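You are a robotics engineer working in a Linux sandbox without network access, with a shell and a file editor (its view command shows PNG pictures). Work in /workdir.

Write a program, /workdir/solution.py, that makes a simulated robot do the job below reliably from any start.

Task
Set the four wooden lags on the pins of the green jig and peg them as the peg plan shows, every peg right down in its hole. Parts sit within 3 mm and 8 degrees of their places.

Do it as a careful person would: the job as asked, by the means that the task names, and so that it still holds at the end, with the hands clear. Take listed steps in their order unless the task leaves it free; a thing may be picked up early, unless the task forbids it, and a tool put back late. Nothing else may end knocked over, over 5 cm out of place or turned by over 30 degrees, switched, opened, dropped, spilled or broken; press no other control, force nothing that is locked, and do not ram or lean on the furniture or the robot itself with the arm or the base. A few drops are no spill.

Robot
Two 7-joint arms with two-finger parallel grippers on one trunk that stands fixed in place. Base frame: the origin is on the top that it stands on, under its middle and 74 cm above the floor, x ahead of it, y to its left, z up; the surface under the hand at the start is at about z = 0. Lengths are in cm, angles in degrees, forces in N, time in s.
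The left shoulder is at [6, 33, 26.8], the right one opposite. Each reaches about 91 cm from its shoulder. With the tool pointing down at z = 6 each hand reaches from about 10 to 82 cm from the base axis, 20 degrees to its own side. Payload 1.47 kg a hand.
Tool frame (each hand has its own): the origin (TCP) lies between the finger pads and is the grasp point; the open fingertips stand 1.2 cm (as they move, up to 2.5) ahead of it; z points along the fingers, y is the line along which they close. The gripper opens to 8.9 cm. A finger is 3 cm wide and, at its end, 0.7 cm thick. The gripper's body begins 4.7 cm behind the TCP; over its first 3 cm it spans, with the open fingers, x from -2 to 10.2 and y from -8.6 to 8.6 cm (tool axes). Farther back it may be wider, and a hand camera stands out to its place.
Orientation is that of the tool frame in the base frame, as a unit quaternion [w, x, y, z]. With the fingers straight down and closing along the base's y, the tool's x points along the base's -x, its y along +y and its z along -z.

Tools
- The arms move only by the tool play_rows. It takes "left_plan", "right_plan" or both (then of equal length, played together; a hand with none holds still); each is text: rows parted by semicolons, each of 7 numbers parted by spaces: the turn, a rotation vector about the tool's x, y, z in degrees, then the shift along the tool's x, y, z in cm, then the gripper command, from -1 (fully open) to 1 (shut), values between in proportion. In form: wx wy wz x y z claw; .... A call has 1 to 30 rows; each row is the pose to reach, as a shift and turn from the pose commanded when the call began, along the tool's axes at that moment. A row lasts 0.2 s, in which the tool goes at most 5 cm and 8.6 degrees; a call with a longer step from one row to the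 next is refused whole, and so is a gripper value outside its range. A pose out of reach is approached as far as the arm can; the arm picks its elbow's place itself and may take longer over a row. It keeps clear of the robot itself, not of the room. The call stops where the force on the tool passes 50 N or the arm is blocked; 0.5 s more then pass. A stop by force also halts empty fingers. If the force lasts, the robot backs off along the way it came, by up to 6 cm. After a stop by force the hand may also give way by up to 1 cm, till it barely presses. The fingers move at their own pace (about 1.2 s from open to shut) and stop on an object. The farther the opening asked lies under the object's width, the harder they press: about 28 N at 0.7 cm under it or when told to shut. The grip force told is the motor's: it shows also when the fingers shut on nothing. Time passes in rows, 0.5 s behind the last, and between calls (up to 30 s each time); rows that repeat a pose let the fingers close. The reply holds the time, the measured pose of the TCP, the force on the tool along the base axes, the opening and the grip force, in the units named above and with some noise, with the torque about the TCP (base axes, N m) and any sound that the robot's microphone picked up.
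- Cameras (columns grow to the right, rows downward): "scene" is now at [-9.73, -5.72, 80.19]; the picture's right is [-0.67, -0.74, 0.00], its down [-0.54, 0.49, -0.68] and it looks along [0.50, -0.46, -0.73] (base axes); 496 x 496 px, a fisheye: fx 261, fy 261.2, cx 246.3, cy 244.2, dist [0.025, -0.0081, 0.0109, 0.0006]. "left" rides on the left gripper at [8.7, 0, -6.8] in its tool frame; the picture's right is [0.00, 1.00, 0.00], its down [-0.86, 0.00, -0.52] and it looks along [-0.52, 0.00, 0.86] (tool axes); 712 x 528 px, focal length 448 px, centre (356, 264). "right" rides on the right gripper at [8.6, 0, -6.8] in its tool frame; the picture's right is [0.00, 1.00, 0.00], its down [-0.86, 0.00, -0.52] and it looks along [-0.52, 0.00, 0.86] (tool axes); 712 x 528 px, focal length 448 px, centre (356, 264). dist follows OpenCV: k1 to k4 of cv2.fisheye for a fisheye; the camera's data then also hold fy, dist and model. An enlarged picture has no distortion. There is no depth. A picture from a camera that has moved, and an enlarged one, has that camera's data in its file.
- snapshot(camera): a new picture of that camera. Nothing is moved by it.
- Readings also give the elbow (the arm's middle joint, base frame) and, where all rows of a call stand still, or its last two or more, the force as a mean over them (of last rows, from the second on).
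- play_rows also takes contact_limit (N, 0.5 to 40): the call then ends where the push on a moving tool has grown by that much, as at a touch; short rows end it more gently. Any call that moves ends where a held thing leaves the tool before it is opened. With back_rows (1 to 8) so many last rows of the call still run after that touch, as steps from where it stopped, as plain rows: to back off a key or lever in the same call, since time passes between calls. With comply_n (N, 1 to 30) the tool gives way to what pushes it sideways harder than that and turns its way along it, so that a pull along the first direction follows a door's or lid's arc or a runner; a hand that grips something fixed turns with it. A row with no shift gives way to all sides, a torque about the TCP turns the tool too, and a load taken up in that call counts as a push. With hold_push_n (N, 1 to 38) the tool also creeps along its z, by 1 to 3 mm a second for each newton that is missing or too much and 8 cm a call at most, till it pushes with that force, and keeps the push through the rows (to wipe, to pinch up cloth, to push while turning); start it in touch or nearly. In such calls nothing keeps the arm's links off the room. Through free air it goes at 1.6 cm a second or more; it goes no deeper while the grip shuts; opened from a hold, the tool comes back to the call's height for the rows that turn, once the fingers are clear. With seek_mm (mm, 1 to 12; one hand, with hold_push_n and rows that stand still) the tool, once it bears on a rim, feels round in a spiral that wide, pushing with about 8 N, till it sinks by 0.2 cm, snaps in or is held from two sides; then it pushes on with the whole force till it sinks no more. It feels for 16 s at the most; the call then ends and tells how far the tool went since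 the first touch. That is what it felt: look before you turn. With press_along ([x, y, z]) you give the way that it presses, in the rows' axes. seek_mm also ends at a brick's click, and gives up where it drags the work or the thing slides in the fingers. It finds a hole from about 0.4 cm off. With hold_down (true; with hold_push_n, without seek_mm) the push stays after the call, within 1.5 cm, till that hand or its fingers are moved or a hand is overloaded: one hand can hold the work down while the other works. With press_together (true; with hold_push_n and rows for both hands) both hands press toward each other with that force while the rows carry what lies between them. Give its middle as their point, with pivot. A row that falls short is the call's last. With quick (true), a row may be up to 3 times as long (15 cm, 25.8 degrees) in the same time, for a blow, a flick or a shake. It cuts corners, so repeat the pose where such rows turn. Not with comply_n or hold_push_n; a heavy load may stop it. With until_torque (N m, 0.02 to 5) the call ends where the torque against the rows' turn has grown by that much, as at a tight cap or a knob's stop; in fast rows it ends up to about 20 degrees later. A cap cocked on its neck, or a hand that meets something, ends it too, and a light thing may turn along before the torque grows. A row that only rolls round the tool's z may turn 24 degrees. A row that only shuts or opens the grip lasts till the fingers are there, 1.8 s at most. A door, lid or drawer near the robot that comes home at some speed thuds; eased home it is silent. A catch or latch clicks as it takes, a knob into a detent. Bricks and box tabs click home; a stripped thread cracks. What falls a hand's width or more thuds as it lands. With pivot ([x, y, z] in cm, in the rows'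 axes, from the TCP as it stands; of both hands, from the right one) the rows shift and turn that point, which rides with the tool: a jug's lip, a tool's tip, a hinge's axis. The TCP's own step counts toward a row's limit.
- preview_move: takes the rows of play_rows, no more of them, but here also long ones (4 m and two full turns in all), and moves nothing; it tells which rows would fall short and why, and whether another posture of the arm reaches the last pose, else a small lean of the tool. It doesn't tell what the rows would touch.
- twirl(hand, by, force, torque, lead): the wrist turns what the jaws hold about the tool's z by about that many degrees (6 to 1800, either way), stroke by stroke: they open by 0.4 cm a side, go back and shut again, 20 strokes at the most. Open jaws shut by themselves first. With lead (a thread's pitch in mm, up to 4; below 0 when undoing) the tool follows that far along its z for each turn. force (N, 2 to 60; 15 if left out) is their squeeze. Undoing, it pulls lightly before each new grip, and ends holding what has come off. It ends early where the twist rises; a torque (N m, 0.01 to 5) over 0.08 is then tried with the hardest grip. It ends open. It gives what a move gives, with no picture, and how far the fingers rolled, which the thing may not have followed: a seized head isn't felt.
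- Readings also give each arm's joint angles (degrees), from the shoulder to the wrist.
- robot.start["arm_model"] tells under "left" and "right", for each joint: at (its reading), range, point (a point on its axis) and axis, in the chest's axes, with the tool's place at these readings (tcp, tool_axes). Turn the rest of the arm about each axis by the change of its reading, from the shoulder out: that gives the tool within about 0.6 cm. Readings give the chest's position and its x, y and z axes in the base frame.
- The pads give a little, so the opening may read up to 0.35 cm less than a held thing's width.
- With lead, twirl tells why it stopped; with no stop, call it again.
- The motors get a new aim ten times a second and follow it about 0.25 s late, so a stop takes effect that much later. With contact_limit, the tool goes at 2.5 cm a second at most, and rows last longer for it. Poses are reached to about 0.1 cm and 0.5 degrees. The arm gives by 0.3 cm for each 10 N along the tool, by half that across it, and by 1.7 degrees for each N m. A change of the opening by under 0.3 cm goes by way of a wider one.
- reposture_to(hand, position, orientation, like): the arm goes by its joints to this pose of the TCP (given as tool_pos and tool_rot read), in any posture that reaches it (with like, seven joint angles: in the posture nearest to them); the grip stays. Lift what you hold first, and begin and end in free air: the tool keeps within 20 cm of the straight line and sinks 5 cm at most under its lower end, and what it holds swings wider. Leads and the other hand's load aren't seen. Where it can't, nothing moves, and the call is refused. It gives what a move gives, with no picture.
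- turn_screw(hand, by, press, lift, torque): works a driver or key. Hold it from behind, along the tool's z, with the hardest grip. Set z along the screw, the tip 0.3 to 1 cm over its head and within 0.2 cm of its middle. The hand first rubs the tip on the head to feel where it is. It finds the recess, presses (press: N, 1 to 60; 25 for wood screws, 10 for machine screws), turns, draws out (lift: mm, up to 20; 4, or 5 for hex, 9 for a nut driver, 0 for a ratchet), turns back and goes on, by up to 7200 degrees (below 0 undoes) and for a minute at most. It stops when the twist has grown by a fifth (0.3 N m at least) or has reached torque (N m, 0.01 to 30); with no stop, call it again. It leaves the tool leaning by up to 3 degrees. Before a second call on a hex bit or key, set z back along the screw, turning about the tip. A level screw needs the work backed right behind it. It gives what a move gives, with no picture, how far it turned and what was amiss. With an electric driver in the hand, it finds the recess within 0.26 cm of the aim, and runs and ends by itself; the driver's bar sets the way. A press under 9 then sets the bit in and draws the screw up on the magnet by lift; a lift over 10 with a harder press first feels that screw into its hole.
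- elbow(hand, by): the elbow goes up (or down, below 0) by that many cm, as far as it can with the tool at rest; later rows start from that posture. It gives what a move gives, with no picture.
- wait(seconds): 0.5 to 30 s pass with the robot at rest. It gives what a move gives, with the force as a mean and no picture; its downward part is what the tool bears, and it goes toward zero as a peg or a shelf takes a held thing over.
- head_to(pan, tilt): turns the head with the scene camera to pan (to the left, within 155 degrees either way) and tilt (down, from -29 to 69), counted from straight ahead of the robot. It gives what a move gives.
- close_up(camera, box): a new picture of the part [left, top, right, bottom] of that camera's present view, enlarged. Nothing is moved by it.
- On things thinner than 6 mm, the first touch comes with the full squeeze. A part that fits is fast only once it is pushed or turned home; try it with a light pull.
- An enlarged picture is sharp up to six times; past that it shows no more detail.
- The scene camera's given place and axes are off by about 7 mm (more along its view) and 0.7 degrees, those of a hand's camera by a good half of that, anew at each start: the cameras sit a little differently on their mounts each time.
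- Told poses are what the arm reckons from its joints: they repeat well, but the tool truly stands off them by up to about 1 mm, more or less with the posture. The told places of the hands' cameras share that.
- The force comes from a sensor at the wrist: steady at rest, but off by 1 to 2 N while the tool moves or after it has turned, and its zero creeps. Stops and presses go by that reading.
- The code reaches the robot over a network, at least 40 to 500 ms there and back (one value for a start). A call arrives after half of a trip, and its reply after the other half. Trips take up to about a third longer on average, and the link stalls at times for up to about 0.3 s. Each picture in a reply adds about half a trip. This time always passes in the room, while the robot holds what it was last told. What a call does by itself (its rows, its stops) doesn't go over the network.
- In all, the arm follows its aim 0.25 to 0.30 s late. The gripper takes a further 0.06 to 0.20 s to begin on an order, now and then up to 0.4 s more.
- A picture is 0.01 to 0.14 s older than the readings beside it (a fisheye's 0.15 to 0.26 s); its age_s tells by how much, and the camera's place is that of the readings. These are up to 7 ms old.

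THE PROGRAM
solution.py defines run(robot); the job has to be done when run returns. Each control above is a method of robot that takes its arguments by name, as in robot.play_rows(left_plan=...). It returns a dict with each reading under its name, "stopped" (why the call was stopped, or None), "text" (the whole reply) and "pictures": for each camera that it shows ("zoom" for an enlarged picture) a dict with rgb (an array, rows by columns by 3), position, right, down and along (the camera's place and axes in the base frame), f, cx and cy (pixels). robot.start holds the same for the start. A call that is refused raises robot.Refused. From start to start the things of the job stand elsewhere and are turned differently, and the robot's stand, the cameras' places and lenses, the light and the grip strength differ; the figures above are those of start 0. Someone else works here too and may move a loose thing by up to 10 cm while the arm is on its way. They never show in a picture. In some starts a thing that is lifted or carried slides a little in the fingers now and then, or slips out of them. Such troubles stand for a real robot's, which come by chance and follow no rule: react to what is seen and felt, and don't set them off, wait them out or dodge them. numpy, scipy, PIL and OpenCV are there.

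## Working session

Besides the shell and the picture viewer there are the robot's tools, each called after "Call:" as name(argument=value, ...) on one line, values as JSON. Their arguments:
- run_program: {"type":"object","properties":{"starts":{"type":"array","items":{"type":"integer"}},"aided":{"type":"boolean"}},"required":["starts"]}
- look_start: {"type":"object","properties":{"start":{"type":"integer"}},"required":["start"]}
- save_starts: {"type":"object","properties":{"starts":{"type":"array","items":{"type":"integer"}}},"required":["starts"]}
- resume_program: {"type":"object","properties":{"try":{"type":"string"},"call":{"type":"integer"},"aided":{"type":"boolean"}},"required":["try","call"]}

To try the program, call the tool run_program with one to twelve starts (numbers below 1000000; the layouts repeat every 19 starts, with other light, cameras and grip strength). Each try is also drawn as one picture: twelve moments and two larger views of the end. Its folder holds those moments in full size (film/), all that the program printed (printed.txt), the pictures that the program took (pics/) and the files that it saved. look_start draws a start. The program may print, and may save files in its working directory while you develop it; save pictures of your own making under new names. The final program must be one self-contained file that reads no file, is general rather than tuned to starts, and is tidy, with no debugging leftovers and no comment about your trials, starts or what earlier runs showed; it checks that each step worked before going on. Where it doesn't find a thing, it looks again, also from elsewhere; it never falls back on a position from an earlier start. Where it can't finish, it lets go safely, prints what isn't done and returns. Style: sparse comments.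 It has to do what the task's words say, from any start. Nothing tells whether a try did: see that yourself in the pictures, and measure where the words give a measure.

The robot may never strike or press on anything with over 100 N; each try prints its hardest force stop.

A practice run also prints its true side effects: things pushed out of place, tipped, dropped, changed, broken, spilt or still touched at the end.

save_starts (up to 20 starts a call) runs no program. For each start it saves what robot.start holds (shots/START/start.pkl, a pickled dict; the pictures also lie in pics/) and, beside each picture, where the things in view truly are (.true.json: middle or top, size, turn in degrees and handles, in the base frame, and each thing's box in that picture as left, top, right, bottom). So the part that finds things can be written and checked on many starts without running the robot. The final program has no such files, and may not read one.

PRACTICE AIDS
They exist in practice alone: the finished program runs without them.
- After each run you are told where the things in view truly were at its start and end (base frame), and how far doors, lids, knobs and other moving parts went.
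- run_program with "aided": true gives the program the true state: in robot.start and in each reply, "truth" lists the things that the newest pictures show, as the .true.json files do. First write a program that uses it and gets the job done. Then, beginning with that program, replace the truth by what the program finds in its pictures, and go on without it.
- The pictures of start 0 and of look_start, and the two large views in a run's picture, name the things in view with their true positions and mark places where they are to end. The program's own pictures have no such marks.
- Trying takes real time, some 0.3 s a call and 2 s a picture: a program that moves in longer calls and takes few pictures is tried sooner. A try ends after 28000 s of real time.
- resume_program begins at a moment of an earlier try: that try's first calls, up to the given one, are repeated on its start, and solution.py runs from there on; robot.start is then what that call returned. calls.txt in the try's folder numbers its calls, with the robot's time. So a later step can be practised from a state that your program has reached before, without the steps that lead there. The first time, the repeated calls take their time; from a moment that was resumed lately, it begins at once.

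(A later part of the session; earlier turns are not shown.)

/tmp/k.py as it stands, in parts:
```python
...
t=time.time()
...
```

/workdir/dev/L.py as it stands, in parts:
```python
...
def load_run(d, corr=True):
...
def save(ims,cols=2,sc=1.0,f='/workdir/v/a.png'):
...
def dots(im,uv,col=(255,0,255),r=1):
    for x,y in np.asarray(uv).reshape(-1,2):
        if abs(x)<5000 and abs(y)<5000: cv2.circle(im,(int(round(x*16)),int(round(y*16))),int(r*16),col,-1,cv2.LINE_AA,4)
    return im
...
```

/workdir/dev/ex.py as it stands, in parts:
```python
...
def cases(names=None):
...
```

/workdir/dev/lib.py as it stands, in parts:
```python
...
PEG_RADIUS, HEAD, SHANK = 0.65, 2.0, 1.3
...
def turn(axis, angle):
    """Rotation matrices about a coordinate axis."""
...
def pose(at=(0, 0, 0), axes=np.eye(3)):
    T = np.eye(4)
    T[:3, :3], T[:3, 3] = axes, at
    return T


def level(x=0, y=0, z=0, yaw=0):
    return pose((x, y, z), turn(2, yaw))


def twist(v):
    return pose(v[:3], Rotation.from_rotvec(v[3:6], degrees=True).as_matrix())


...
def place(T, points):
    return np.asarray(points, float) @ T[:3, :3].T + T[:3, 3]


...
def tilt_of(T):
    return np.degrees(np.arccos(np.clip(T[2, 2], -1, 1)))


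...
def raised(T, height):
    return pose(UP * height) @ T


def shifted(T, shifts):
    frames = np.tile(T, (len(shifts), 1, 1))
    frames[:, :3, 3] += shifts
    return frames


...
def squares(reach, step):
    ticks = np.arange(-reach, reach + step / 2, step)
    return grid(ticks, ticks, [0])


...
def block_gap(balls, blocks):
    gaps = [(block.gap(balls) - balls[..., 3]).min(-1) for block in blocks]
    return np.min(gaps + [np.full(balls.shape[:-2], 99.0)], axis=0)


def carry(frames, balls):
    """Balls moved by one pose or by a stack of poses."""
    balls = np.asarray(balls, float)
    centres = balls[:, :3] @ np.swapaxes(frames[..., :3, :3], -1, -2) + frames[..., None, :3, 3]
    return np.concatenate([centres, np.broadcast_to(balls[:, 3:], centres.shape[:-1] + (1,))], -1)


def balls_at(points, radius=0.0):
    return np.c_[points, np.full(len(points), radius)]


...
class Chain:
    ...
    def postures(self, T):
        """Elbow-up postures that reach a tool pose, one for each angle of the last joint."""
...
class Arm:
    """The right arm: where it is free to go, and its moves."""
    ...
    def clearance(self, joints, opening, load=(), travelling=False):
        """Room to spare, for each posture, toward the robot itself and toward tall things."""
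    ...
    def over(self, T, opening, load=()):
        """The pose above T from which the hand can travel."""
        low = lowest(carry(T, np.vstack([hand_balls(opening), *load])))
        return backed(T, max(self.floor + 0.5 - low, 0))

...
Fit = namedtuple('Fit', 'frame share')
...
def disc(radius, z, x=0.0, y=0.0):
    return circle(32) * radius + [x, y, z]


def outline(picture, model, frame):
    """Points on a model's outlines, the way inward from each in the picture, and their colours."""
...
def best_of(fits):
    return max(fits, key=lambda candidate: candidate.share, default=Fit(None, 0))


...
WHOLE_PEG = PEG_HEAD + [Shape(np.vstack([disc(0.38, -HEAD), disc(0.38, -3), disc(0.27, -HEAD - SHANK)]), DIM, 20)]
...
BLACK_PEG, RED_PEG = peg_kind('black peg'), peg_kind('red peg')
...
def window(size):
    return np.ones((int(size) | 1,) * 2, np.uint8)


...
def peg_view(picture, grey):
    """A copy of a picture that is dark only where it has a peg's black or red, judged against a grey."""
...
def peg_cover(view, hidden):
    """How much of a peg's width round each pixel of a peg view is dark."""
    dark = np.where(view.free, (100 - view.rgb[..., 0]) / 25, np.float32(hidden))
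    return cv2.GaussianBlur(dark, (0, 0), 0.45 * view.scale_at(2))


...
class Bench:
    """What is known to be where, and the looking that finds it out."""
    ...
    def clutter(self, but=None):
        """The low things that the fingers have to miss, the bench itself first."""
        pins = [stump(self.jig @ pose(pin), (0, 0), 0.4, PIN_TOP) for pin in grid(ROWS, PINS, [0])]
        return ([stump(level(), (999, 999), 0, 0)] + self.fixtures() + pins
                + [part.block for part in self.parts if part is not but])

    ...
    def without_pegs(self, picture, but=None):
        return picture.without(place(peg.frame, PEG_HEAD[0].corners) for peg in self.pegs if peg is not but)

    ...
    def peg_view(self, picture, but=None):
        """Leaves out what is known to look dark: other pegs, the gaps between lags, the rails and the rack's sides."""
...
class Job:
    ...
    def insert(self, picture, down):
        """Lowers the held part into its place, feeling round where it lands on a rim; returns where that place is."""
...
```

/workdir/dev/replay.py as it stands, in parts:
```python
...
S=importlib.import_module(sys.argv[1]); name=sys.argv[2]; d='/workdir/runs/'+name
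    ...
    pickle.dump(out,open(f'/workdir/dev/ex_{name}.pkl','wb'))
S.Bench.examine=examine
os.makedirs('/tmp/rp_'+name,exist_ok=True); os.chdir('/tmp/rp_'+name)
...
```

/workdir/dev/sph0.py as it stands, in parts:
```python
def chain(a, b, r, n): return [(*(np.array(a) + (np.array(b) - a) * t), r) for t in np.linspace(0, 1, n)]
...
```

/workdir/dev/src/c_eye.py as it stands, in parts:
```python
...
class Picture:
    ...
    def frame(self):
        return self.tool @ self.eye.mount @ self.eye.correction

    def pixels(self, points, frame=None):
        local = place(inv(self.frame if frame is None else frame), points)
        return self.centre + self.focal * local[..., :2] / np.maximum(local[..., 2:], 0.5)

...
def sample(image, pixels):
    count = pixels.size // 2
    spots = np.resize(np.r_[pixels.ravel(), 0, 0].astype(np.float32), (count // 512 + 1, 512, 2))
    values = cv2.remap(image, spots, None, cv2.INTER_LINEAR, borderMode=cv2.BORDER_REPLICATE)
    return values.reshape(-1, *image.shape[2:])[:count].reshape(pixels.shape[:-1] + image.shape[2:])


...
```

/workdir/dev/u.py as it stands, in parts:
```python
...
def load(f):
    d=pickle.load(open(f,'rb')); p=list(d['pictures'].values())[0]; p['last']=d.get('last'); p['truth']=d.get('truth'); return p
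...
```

View /workdir/v/a.png

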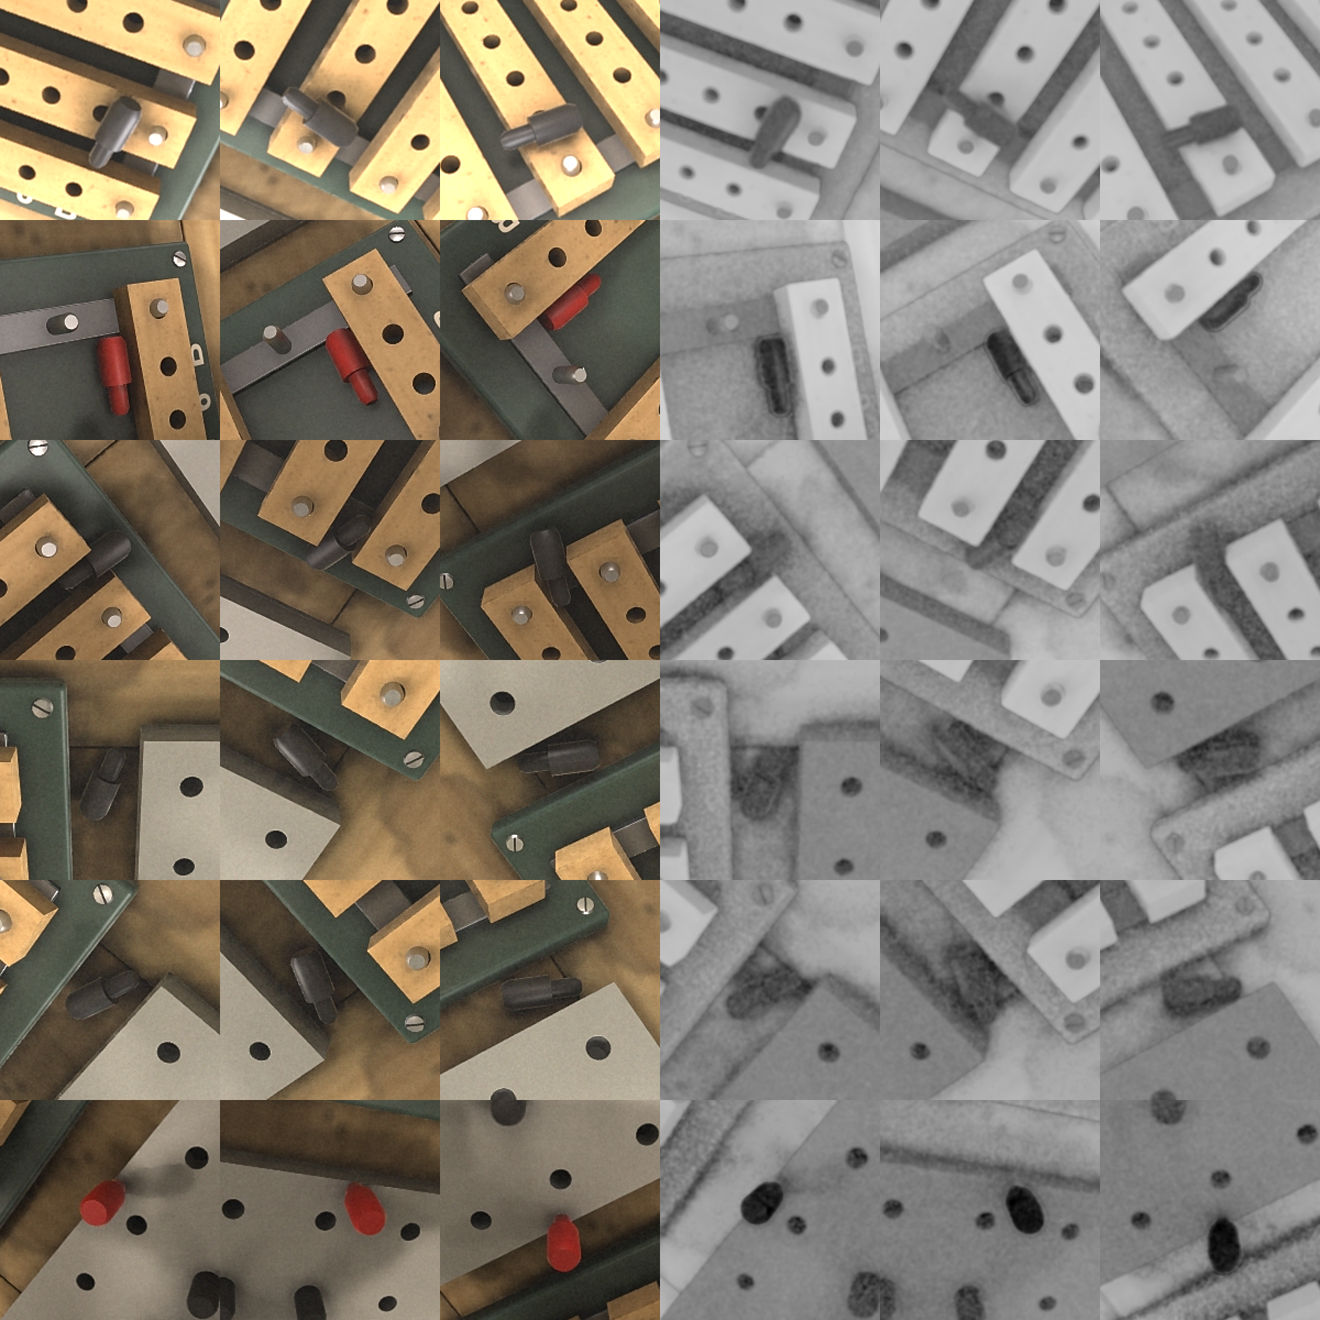

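```bash
cd /workdir; cat /tmp/r1.txt | tail -2; pgrep -f replay; cat > dev/t_b.py <<'E'
import sys,time; sys.path.insert(0,'dev')
from ex import *
def grain(picture,sig=1.3,floor=1.0):
    image=np.log(picture.rgb+10)
    slope=ndimage.gaussian_filter(image,(1,1,0),order=(0,1,0))+1j*ndimage.gaussian_filter(image,(1,1,0),order=(1,0,0))
    slope=slope@np.array([[.33,.34,.33],[-1,1,0],[0,1,-1]]).T
    e=(slope**2).sum(-1); s=(abs(slope)**2).sum(-1)
    e=e/(s+floor*3*np.median(s))*np.sqrt(s/cv2.dilate(s,window(5)))
    return cv2.GaussianBlur(np.dstack([e.real,e.imag]).astype(np.float32),(0,0),sig)
def mkview(b,p):
    v=peg_view(p,b.grey); v=b.without_pegs(v)
    m=b.peg_view(p)
    g=grain(p); dark=(100-v.rgb[...,0])/25
    v.maps=np.dstack([g,cv2.GaussianBlur(cv2.dilate(cv2.GaussianBlur(dark,(0,0),1.5),window(3)),(0,0),1)]); v.masked=m
    return v
def score(views,frames):
    tot=0
    for v in views:
        pts,inw,_=outline(v,WHOLE_PEG,frames[len(frames)//2])
        px=v.pixels(carry(frames,balls_at(pts))[...,:3])
        d=(inw@[1,1j])**2
        g=sample(v.maps,px); al=g[...,0]*d.real+g[...,1]*d.imag
        gate=sample(v.maps,px+5*inw)[...,2]
        tot=tot+(al*(0.2+0.8*gate)).mean(1)
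    return tot/len(views)
def confirm(views,line,clutter):
    heads = np.unique((np.vstack([point + squares(1.4, 0.2) for point in line]) * 5).round(), axis=0) / 5
    heads = heads[block_gap(balls_at(heads)[:, None], clutter) > 0.4]
    cover = np.mean([sample(peg_cover(view.masked, 0.6), view.pixels(heads)) for view in views], axis=0)
    heads, rough = heads[np.argsort(-cover)[:NH]], []
    for tilt in range(0, 181, 15):
        for yaw in np.linspace(0, 360, int(23.5 * np.sin(np.radians(tilt))) + 1, endpoint=False):
            frames = shifted(pose(axes=turn(2, yaw) @ turn(1, tilt)) @ level(z=HEAD / 2), heads)
            frames = frames[abs(block_gap(carry(frames, BLACK_PEG.balls), clutter)) < 0.35]
            if len(frames):
                s=score(views,frames); rough.append(Fit(frames[s.argmax()],s.max()))
    out=[]
    rng=np.random.default_rng(0)
    for f in sorted(rough,key=lambda f:-f.share)[:4]:
        for sp in (1,0.7,0.5,0.3,0.2):
            frames=np.array([f.frame]+[f.frame@level(z=-1.5)@twist(v)@level(z=1.5) for v in rng.normal(0,sp,(100,6))*[.1,.1,.1,6,6,0]])
            s=score(views,frames); f=Fit(frames[s.argmax()],s.max())
        out.append(f)
    return best_of(rough),best_of(out)
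NH=1000
if __name__=='__main__':
  ims=[]
  for c in cases():
    if sys.argv[1]=='t' and not c.truth or sys.argv[1]=='f' and c.truth: continue
    t0=time.time()
    P=[c.R.P[k] for k in c.ks]; V=[mkview(c.b,p) for p in P]
    r,f=confirm(V,c.line,c.b.clutter())
    if f.frame is None: print(c.name,c.i,'none'); continue
    m=place(f.frame,[0,0,-1.65]); t=c.truth
    print(c.name[4:],c.i,'%.2f %.2f'%(r.share,f.share),m.round(1),'t%.0f'%tilt_of(f.frame),t and (t['name'][0],t['centre'],t['tilt']),'%.1fs'%(time.time()-t0))
E
export OMP_NUM_THREADS=1; python3 dev/t_b.py t > /tmp/t.txt & python3 dev/t_b.py f > /tmp/f.txt; wait; cat /tmp/t.txt; sort -k4 -r /tmp/f.txt | head -12
```

```text
4487
4491
start0 0 0.30 0.31 [ 21.6 -47.4   4.6] t1 ('b', [21.6, -47.4, 4.7], 0) 4.3s
start0 1 0.21 0.28 [ 20.5 -50.7   3.6] t92 ('b', [20.5, -50.6, 3.7], 90) 4.5s
start0 4 0.29 0.36 [ 30.2 -18.8   0.6] t91 ('b', [30.2, -18.8, 0.6], 90) 4.2s
start0 5 0.33 0.47 [ 24.9 -61.3   3.4] t0 ('r', [24.9, -61.3, 3.5], 0) 4.1s
start1 0 0.32 0.38 [ 18.9 -39.9   1.9] t89 ('r', [18.9, -39.9, 1.9], 90) 4.5s
start1 1 0.29 0.39 [ 18.7 -39.9   1.9] t91 ('r', [18.7, -39.8, 1.9], 90) 4.4s
start1 2 0.27 0.37 [ 18.7 -39.9   1.9] t89 ('r', [18.7, -39.8, 1.9], 90) 4.9s
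start1 16 0.25 0.29 [ 18.1 -51.2   3.4] t1 ('b', [18.1, -51.2, 3.5], 0) 4.0s
start1 17 0.14 0.18 [ 27.3 -43.3   2.3] t111 ('b', [27.3, -43.3, 2.2], 108) 4.6s
start1 24 0.30 0.35 [ 18.7 -39.9   1.7] t92 ('r', [18.7, -39.8, 1.9], 90) 4.6s
start1 26 0.13 0.15 [ 27.3 -43.4   2.3] t115 ('b', [27.3, -43.3, 2.2], 108) 3.5s
start1 61 0.28 0.38 [ 18.7 -39.9   1.9] t90 ('r', [18.7, -39.8, 1.9], 90) 2.9s
start1 62 0.29 0.38 [ 18.7 -39.8   1.9] t91 ('r', [18.7, -39.8, 1.9], 90) 2.9s
start1 69 0.26 0.34 [ 18.7 -39.8   1.9] t89 ('r', [18.7, -39.8, 1.9], 90) 2.9s
start1 71 0.15 0.20 [ 27.2 -43.3   2.3] t109 ('b', [27.3, -43.3, 2.2], 108) 3.1s
start2 0 0.32 0.39 [ 18.7 -31.5   1.9] t93 ('r', [18.8, -31.4, 1.9], 90) 3.0s
start2 1 0.33 0.42 [ 18.8 -31.4   1.9] t90 ('r', [18.8, -31.4, 1.9], 90) 3.0s
start2 2 0.33 0.45 [ 18.8 -31.5   1.9] t92 ('r', [18.8, -31.4, 1.9], 90) 3.0s
start2 16 0.17 0.26 [ 23.7 -35.2   3.8] t127 ('b', [23.7, -35.2, 3.7], 121) 3.0s
start2 17 0.31 0.35 [23.9 -5.1  0.7] t92 ('b', [24.0, -5.1, 0.7], 90) 2.8s
start2 18 0.17 0.24 [ 28.6 -42.    0.7] t92 ('b', [28.6, -42.0, 0.7], 90) 3.0s
start2 22 0.19 0.26 [ 28.5 -42.    0.7] t90 ('b', [28.6, -42.0, 0.7], 90) 3.0s
start2 25 0.18 0.24 [ 28.5 -42.    0.6] t91 ('b', [28.6, -42.0, 0.7], 90) 3.0s
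start2 36 0.26 0.34 [ 18.7 -31.4   2. ] t92 ('r', [18.8, -31.4, 1.9], 90) 3.0s
start2 37 0.19 0.24 [ 28.6 -42.    0.6] t90 ('b', [28.6, -42.0, 0.7], 90) 3.0s
start5 0 0.19 0.29 [ 17.5 -42.9   3.6] t92 ('b', [17.6, -42.9, 3.7], 90) 2.8s
start5 1 0.23 0.30 [ 27.9 -35.1   3.7] t92 ('b', [27.9, -35.1, 3.6], 89) 3.0s
start5 2 0.43 0.46 [ 21.8 -53.8   3.4] t1 ('r', [21.8, -53.8, 3.5], 0) 2.7s
start1 55 0.13 0.17 [ 22.9 -24.2   2.2] t74 None 2.9s
start1 56 0.13 0.16 [ 27.1 -24.2   2.2] t74 None 2.9s
start1 50 0.14 0.15 [ 11.6 -32.6   1. ] t43 None 2.8s
start2 5 0.11 0.14 [ 24.5 -45.    5.4] t162 None 3.1s
start1 57 0.11 0.14 [ 18.8 -24.1   2.5] t78 None 3.0s
start2 38 0.14 0.14 [ 12.2 -30.7   0.5] t94 None 2.9s
start0 3 0.10 0.14 [ 11.7 -32.9   1.4] t27 None 3.8s
start2 4 0.10 0.13 [ 20.7 -44.7   4.4] t54 None 3.0s
start1 70 0.11 0.13 [ 12.4 -35.3   1.2] t88 None 2.9s
start1 79 0.11 0.13 [ 12.1 -66.3   1.4] t8 None 2.7s
start1 64 0.12 0.13 [ 12.1 -66.2   1.3] t12 None 2.6s
start0 2 0.12 0.13 [ 11.8 -33.3   1.4] t53 None 4.3s
```

```bash
cd /workdir; cat > dev/t_c.py <<'E'
import sys,time; sys.path.insert(0,'dev')
from t_b import *
out=[]
for n,c in enumerate(cases()):
    if n%2!=int(sys.argv[1]): continue
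    P=[c.R.P[k] for k in c.ks]; V=[mkview(c.b,p) for p in P]
    r,f=confirm(V,c.line,c.b.clutter())
    if f.frame is not None: out.append((c.name,c.i,f))
pickle.dump(out,open(f'/tmp/best{sys.argv[1]}.pkl','wb'))
E
export OMP_NUM_THREADS=1; python3 dev/t_c.py 0 & python3 dev/t_c.py 1; wait
cat > dev/t_d.py <<'E'
import sys,time; sys.path.insert(0,'dev')
from t_b import *
B={(n,i):f for k in (0,1) for n,i,f in pickle.load(open(f'/tmp/best{k}.pkl','rb'))}
rows=[];ims=[]
for c in cases():
    f=B.get((c.name,c.i))
    if f is None or f.share<0.11: continue
    P=[c.R.P[k] for k in c.ks]; V=[mkview(c.b,p) for p in P]
    inner=place(f.frame,np.vstack([disc(0.4,z) for z in (-0.4,-1,-1.6)]+[disc(0.15,-2.7)]))
    fill=[sample((100-v.rgb[...,0])/25,v.pixels(inner)).mean() for v in V]
    per=[score([v],f.frame[None])[0] for v in V]
    slid=score(V,np.array([f.frame@level(z=z) for z in (-0.8,-0.5,0.5,0.8)])).mean()
    rows.append((bool(c.truth),f.share,'%s %d %s s %.2f slid %.2f'%(c.name[4:],c.i,bool(c.truth),f.share,f.share-slid),np.round(per,2),np.round(fill,2),place(inv(c.b.jig),f.frame[:3,3]).round(1)))
    if not c.truth and f.share>0.135 or c.truth and f.share<0.19:
        for p in P:
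            im=np.ascontiguousarray(np.clip(p.rgb*1.7,0,255).astype(np.uint8)); dots(im,p.pixels(place(f.frame,outline(p,WHOLE_PEG,f.frame)[0])),r=0.3); ims.append(im[164:364,256:456])
for r in sorted(rows,key=lambda r:r[:2]): print(*r[2:])
save(ims,6,1)
E
python3 dev/t_d.py | head -42
```

```text
start1 8 False s 0.11 slid 0.07 [0.12 0.07 0.14] [0.07 0.01 0.22] [-11.6   1.3  -0.2]
start2 21 False s 0.12 slid 0.03 [0.1  0.11 0.13] [0.66 0.52 0.75] [ -8.4 -13.2   0.5]
start1 25 False s 0.12 slid 0.03 [0.12 0.12 0.11] [0.83 0.79 0.32] [-10.7  -3.4   0.7]
start1 33 False s 0.12 slid 0.05 [0.02 0.01 0.32] [0.17 0.   0.99] [ -4.3 -10.6   2.8]
start1 20 False s 0.12 slid 0.04 [0.12 0.12 0.12] [0.13 0.15 0.13] [-9.2 -7.1  1.6]
start1 6 False s 0.12 slid 0.02 [0.06 0.19 0.11] [1.   0.68 0.89] [-11.3 -33.7   0.7]
start1 70 False s 0.13 slid 0.03 [0.11 0.1  0.17] [0.32 0.27 0.86] [-10.8  -3.9   1.3]
start1 81 False s 0.13 slid 0.06 [0.09 0.15 0.15] [0.19 0.21 0.23] [-11.    1.4   2. ]
start1 72 False s 0.13 slid 0.05 [0.13 0.11 0.15] [0.57 0.23 0.29] [-11.    0.9   2.6]
start2 4 False s 0.13 slid 0.08 [0.06 0.25 0.08] [0.23 0.84 0.34] [ -2.7 -15.4   5.3]
start1 64 False s 0.13 slid 0.05 [0.12 0.16 0.12] [0.94 1.   0.92] [-10.5 -33.3   3. ]
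start1 79 False s 0.13 slid 0.05 [0.12 0.16 0.12] [0.97 0.99 0.98] [-10.6 -33.3   3.1]
start0 2 False s 0.13 slid 0.10 [0.15 0.15 0.1 ] [0.13 0.14 0.3 ] [-10.3   8.8   2.4]
start1 32 False s 0.13 slid 0.07 [0.15 0.11 0.13] [0.43 0.65 0.35] [-10.5   0.6   3.1]
start2 5 False s 0.14 slid 0.03 [0.07 0.03 0.3 ] [0.37 0.31 0.9 ] [  1.9 -17.3   3.8]
start0 3 False s 0.14 slid 0.04 [0.16 0.13 0.12] [0.22 0.22 0.25] [-10.7  10.6   2.9]
start1 57 False s 0.14 slid 0.07 [0.15 0.14 0.14] [0.72 0.5  0.42] [-4.4 10.5  2.9]
start2 38 False s 0.14 slid 0.04 [0.13 0.16 0.15] [0.72 0.71 0.7 ] [-11.1  -1.1   0.4]
start1 50 False s 0.15 slid 0.06 [0.14 0.2  0.11] [0.58 0.5  0.08] [-11.2   1.5   2.2]
start1 56 False s 0.16 slid 0.07 [0.16 0.15 0.18] [0.83 0.9  0.5 ] [ 4.  10.4  2.7]
start1 55 False s 0.17 slid 0.08 [0.19 0.17 0.14] [0.82 0.81 0.39] [-0.1 10.4  2.7]
start1 26 True s 0.15 slid 0.09 [0.17 0.13 0.16] [0.92 0.95 0.99] [  4.  -11.8   1.6]
start1 17 True s 0.18 slid 0.10 [0.17 0.14 0.24] [0.92 0.89 0.99] [  3.9 -11.8   1.7]
start1 71 True s 0.20 slid 0.13 [0.18 0.21 0.2 ] [0.93 0.94 0.98] [  3.9 -11.8   1.7]
start2 18 True s 0.24 slid 0.14 [0.23 0.23 0.26] [0.98 0.95 0.94] [  4.1 -13.3   0.6]
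start2 25 True s 0.24 slid 0.15 [0.23 0.23 0.27] [0.91 0.95 0.89] [  4.  -13.4   0.6]
start2 37 True s 0.24 slid 0.15 [0.24 0.26 0.23] [0.95 0.96 0.93] [  4.1 -13.4   0.7]
start2 16 True s 0.26 slid 0.19 [0.27 0.25 0.25] [0.99 0.93 0.86] [-0.6 -7.2  2.8]
start2 22 True s 0.26 slid 0.16 [0.26 0.26 0.27] [0.97 0.93 0.92] [  4.  -13.4   0.6]
start0 1 True s 0.28 slid 0.18 [0.25 0.29 0.3 ] [0.77 0.98 0.9 ] [-0.8 -7.9  3.6]
start1 16 True s 0.29 slid 0.14 [0.25 0.29 0.33] [0.92 0.95 0.95] [ -4.9 -18.2   5. ]
start5 0 True s 0.29 slid 0.20 [0.27 0.28 0.32] [0.9  0.95 0.98] [-7.1 -4.8  3.6]
start5 1 True s 0.30 slid 0.20 [0.29 0.29 0.32] [0.93 0.99 0.99] [6.  4.2 3.6]
start0 0 True s 0.31 slid 0.15 [0.37 0.27 0.31] [1.   0.99 1.  ] [-1.4 -4.4  6.3]
start1 69 True s 0.34 slid 0.24 [0.42 0.35 0.26] [1.   1.   0.92] [-4.4 -8.5  1.9]
start2 36 True s 0.34 slid 0.22 [0.35 0.3  0.38] [1.   0.96 1.  ] [-4.2 -5.   2. ]
start1 24 True s 0.35 slid 0.22 [0.4  0.35 0.29] [1.   1.   0.88] [-4.3 -8.5  1.7]
start2 17 True s 0.35 slid 0.22 [0.37 0.31 0.36] [1.   0.99 1.  ] [-0.5 23.7  0.6]
start0 4 True s 0.36 slid 0.23 [0.32 0.37 0.41] [1.   0.99 1.  ] [ 7.3 25.9  0.6]
start1 2 True s 0.37 slid 0.28 [0.48 0.37 0.26] [0.98 1.   0.92] [-4.4 -8.5  1.9]
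start1 0 True s 0.38 slid 0.24 [0.35 0.41 0.38] [1. 1. 1.] [-4.2 -8.5  1.9]
start1 62 True s 0.38 slid 0.27 [0.46 0.41 0.28] [1.   1.   0.84] [-4.4 -8.5  1.9]
```

View /workdir/v/a.png

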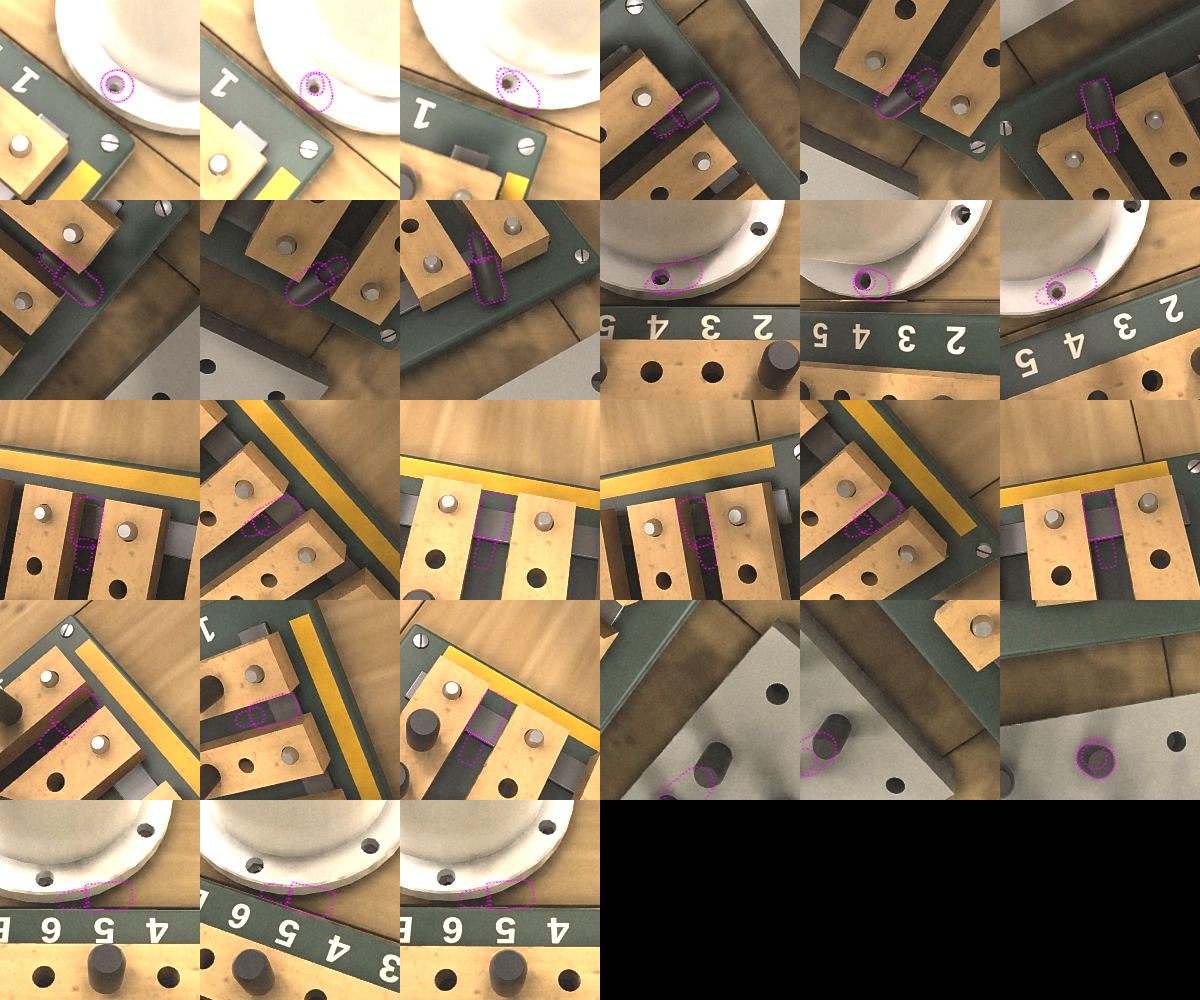

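```bash
cd /workdir; grep -B6 "cannot get over" runs/016_start0/notes.txt runs/016_start2/notes.txt | cut -c1-200; grep -B5 -A3 "cannot get over\|no viewpoint" runs/016_start1/notes.txt | cut -c1-200; cat > dev/t_a.py <<'E'
import sys; sys.path.insert(0,'dev')
from L import *
for name,cs in (('016_start0',[275]),('016_start2',[331]),('016_start1',[1043,2087])):
    R=load_run(name)
    for c in cs:
        e=R.log[c-1]; print(name,c,e['name'],e['last']['right_joint angles'],e['last']['right_tool_pos'],e['last']['right_opening'])
    for e in R.log:
        if 'refused' in e: print('  ref',e['n'],np.round(e['last']['right_joint angles']),np.round(e['kw']['like']),np.round(e['last']['right_tool_pos']),np.round(e['kw']['position']))
E
python3 dev/t_a.py
```

```text
runs/016_start0/notes.txt-[407s c266 p81] gripped 1.27 28.10 [0.1, -0.1, 0.1]
runs/016_start0/notes.txt-[411s c269 p82] held 0.89 [-0.05  0.04 -0.   -0.   -0.    0.  ]
runs/016_start0/notes.txt-[411s c269 p82] mark 0.94 [ 0.08 -0.01 -0.11]
runs/016_start0/notes.txt-[415s c271 p82] down -0.03 [0.0, 0.3, 0.5]
runs/016_start0/notes.txt-[417s c274 p83] socket (1, 1) 0.75 0.82 [-0.03  0.08  0.  ]
runs/016_start0/notes.txt-[417s c274 p83] MOVE black peg [ 24.97 -64.56   2.15] -> (0, 4) [ 16.76 -45.32   3.35] cost 0.50 grip 0 [-0.71  0.    1.21] [ -72.  -26.   -4.  164.   18.   72. -156.]
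runs/016_start0/notes.txt:[419s c275 p83] SETBACK the hand cannot get over the place
--
runs/016_start2/notes.txt-[624s c307 p109] examine [ 33.43 -35.83   0.8 ]
runs/016_start2/notes.txt-[636s c313 p112] no peg [ 33.38 -35.85   0.6 ] 0.28
runs/016_start2/notes.txt-[649s c321 p116] examine [ 12.55 -35.05   1.  ]
runs/016_start2/notes.txt-[660s c328 p119] peg 0.38 0.27 [ 12.75 -34.72   1.3 ] 33.02
runs/016_start2/notes.txt-[664s c330 p120] STOCK 1 l[19.   2.6  0.7]t0 rack 12 undone 14
runs/016_start2/notes.txt-[664s c330 p120] MOVE lag [18.96  2.62  0.7 ] -> 1 [ 20.89 -28.04   2.3 ] cost 2.57 grip 0.50 [-0.61  0.    1.71] [ 51. -30.  -0. 169. -23.  71. 154.]
runs/016_start2/notes.txt:[667s c331 p120] SETBACK the hand cannot get over the place
[1693s c1037 p362] held 0.81 [-0.02 -0.03  0.    0.   -0.    0.  ]
[1693s c1037 p362] mark 0.96 [ 0.    0.03 -0.03]
[1697s c1039 p362] down 0.00 [-0.5, -0.4, 0.7]
[1700s c1042 p363] socket (1, 2) 0.89 1.00 [0.03 0.01 0.  ]
[1700s c1042 p363] MOVE black peg [ 29.07 -50.46   2.15] -> (1, 5) [ 20.86 -37.54   3.35] cost 0.56 grip 0 [-0.71  0.    1.21] [ -44.  -28.   -3.  166.   19.   73. -156.]
[1701s c1043 p363] SETBACK the hand cannot get over the place
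[1708s c1049 p365] seat 0 0.75 0.11 0.20
[1708s c1049 p365] seat 1 0.91 0.09 0.18
[1708s c1049 p365] seat 2 0.79 0.07 0.19
--
[3387s c2064 p743] no peg [ 29.81 -48.18   0.6 ] 0.29
[3401s c2077 p749] examine [-10.1    0.77   0.6 ]
[3412s c2086 p752] no peg [-10.1    0.77   0.6 ] 0
[3412s c2086 p752] STOCK 2 l[ 24.1 -11.6   0.7]t0 rack 3 undone 6
[3412s c2086 p752] MOVE lag [ 24.14 -11.56   0.7 ] -> 1 [ 20.95 -33.01   2.3 ] cost 3.52 grip 0.85 [-0.96  0.    1.66] [ 48. -31.  -1. 172. -29.  75. 154.]
[3444s c2087 p752] SETBACK the hand cannot get over the place
[3467s c2093 p753] SETBACK no viewpoint is in reach
[3470s c2097 p755] seat 0 0.76 0.09 0.14
[3470s c2097 p755] seat 1 0.09 0.89 -0.09
[3470s c2097 p755] seat 2 0.78 0.07 0.20
016_start0 275 play_rows [-55.3, -36.5, -5.2, 175.6, 25.8, 66.4, -144.7] [20.67, -39.16, 8.84] 2.44
016_start2 331 play_rows [-84.1, 5.5, -4.8, 109.1, 15.8, 92.6, -152.3] [13.49, -71.14, 23.61] 3.88
  ref 281 [  86.   47.   47.   66.  -27.  114. -161.] [  80.   67.   59.   72.  -38.  123. -158.] [-12.  13.  20.] [-9.  7.  9.]
  ref 284 [  87.   59.   44.   73.  -28.  118. -165.] [  77.   17.   21.   95.   10.   94. -155.] [-9.  7.  9.] [-4. 10. 24.]
  ref 285 [  87.   59.   44.   73.  -28.  118. -165.] [  82.   38.   32.   84.   -9.  106. -160.] [-9.  7.  9.] [-7.  8. 16.]
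016_start1 1043 play_rows [-13.1, -24.4, -5.7, 167.0, 16.7, 68.6, -157.9] [21.34, -31.16, 8.84] 2.48
016_start1 2087 play_rows [108.9, 6.3, 50.2, 152.5, -70.8, 68.4, 155.8] [-14.21, -6.43, 8.34] 3.83
  ref 819 [  88.   63.   48.   64.  -31.  127. -164.] [  85.   70.   56.   64.  -38.  127. -160.] [-10.   7.  11.] [-10.   7.   8.]
  ref 820 [  88.   63.   48.   64.  -31.  127. -164.] [  90.   39.   25.   77.   -2.  117. -167.] [-10.   7.  11.] [-9.  6. 19.]
  ref 821 [  88.   63.   48.   64.  -31.  127. -164.] [87. 22. 17. 89.  3. 93. 51.] [-10.   7.  11.] [-6. 13. 22.]
  ref 822 [  88.   63.   48.   64.  -31.  127. -164.] [ 87.  43.  32.  77. -14. 110. -57.] [-10.   7.  11.] [-9.  9. 15.]
  ref 823 [  88.   63.   48.   64.  -31.  127. -164.] [  87.   53.   40.   71.  -22.  118. -110.] [-10.   7.  11.] [-10.   8.  13.]
  ref 825 [  88.   57.   43.   68.  -26.  122. -138.] [  87.   53.   40.   71.  -22.  118. -110.] [-10.   8.  12.] [-10.   8.  13.]
  ref 826 [  88.   57.   43.   68.  -26.  122. -138.] [  80.   32.   27.   76.   -2.  116. -138.] [-10.   8.  12.] [-4.  9. 25.]
  ref 827 [  88.   57.   43.   68.  -26.  122. -138.] [ 91.  26.   4.  98.  22.  76. -92.] [-10.   8.  12.] [-6. 16. 14.]
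  ref 828 [  88.   57.   43.   68.  -26.  122. -138.] [  89.   41.   23.   83.   -2.   99. -115.] [-10.   8.  12.] [-11.   9.  11.]
  ref 829 [  88.   57.   43.   68.  -26.  122. -138.] [  80.   23.   33.   83.  -14.   84. -105.] [-10.   8.  12.] [-8. 20. 27.]
  ref 831 [  83.   40.   40.   76.  -21.  103. -120.] [  80.   23.   33.   83.  -14.   84. -105.] [-9. 14. 18.] [-8. 20. 27.]
  ref 1677 [  74.   28.   -4.   99.   26.   88. -140.] [ 95.  23.  -3. 107.  21.  73. -92.] [11. 12. 13.] [-3. 12. 11.]
  ref 1679 [  82.   26.   -0.  103.   22.   80. -115.] [ 95.  23.  -3. 107.  21.  73. -92.] [ 4. 13. 12.] [-3. 12. 11.]
  ref 1686 [  62.   35.   58.  106.  -32.   82. -122.] [  59.   33.   52.  100.  -27.   74. -124.] [-8. 10. 11.] [-3. 18. 14.]
  ref 1687 [  62.   35.   58.  106.  -32.   82. -122.] [  50.   29.   51.  104.  -26.   84. -104.] [-8. 10. 11.] [ 6. 11. 13.]
```

```bash
cd /workdir; cat > /tmp/dbg.py <<'E'
src=open('/workdir/dev/replay.py').read().replace("S.Bench.examine=examine","""
ro=S.Arm.route
def route(self,goal):
    r=ro(self,goal)
    if not r:
        ends=np.array([self.joints,goal]); print('ROUTE fail',ends.round(),self.clearance(ends,self.opening,self.load,True))
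    return r
S.Arm.route=route
hv=S.Job.hover
def hover(self,tool,like):
    try: return hv(self,tool,like)
    except S.NoWay:
        arm=self.arm; T=arm.over(tool,arm.opening,arm.load); print('HOVER',like.round(),T.round(2)); 
        for h in (-4,-2,0,1,2):
            q=arm.chain.postures(S.raised(T,h)); print(h,q.round(),len(q) and arm.clearance(q,arm.opening))
        os._exit(0)
S.Job.hover=hover
""")
exec(src)
E
OMP_NUM_THREADS=1 python3 -u /tmp/dbg.py sol_016 016_start0 | tail -30
```

```text
 [-151.   12.   75.  147.   38.   40. -128.]
 [-154.   14.   78.  148.   36.   39. -126.]
 [-156.   16.   79.  148.   33.   38. -124.]] [7.96237919 7.96241109 7.9623703  7.9621525  7.96121058 7.95849555
 7.95674849 7.95622727 7.95604016 7.95595857 7.95592065 7.95590483]
0 [] 0
1 [[-154.   -7.   77.  145.   52.   56. -136.]
 [-140.   -4.   63.  146.   50.   54. -134.]
 [ -79.   -2.    2.  146.   47.   51. -132.]
 [ -19.   -3.  -58.  146.   44.   49. -130.]
 [  -6.   -6.  -71.  147.   41.   48. -128.]
 [  -0.   -8.  -76.  147.   39.   46. -126.]
 [   2.  -11.  -79.  147.   36.   45. -124.]] [7.95597668 7.95629468 7.95934014 7.96215676 7.96242078 7.96245796
 7.96245343]
2 [[-159.  -18.   80.  144.   59.   66. -140.]
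 [-155.  -13.   77.  144.   56.   62. -138.]
 [-149.  -10.   71.  145.   53.   59. -136.]
 [-138.   -6.   61.  145.   51.   57. -134.]
 [-113.   -4.   35.  145.   48.   54. -132.]
 [ -64.   -3.  -13.  146.   45.   52. -130.]
 [ -31.   -5.  -46.  146.   42.   50. -128.]
 [ -16.   -7.  -61.  146.   40.   49. -126.]
 [  -9.   -9.  -68.  147.   37.   47. -124.]
 [  -5.  -12.  -72.  147.   34.   46. -122.]
 [  -2.  -14.  -74.  147.   32.   45. -120.]
 [  -0.  -16.  -76.  148.   29.   44. -118.]
 [   1.  -18.  -78.  148.   26.   43. -116.]
 [   2.  -20.  -79.  148.   24.   42. -114.]
 [   3.  -22.  -80.  148.   21.   41. -112.]] [7.95218956 7.95603784 7.95611281 7.95639004 7.95744495 7.96018234
 7.96179429 7.96221768 7.96234153 7.96237789 7.96238086 7.96236826
 7.96234724 7.96232105 7.96229132]
```

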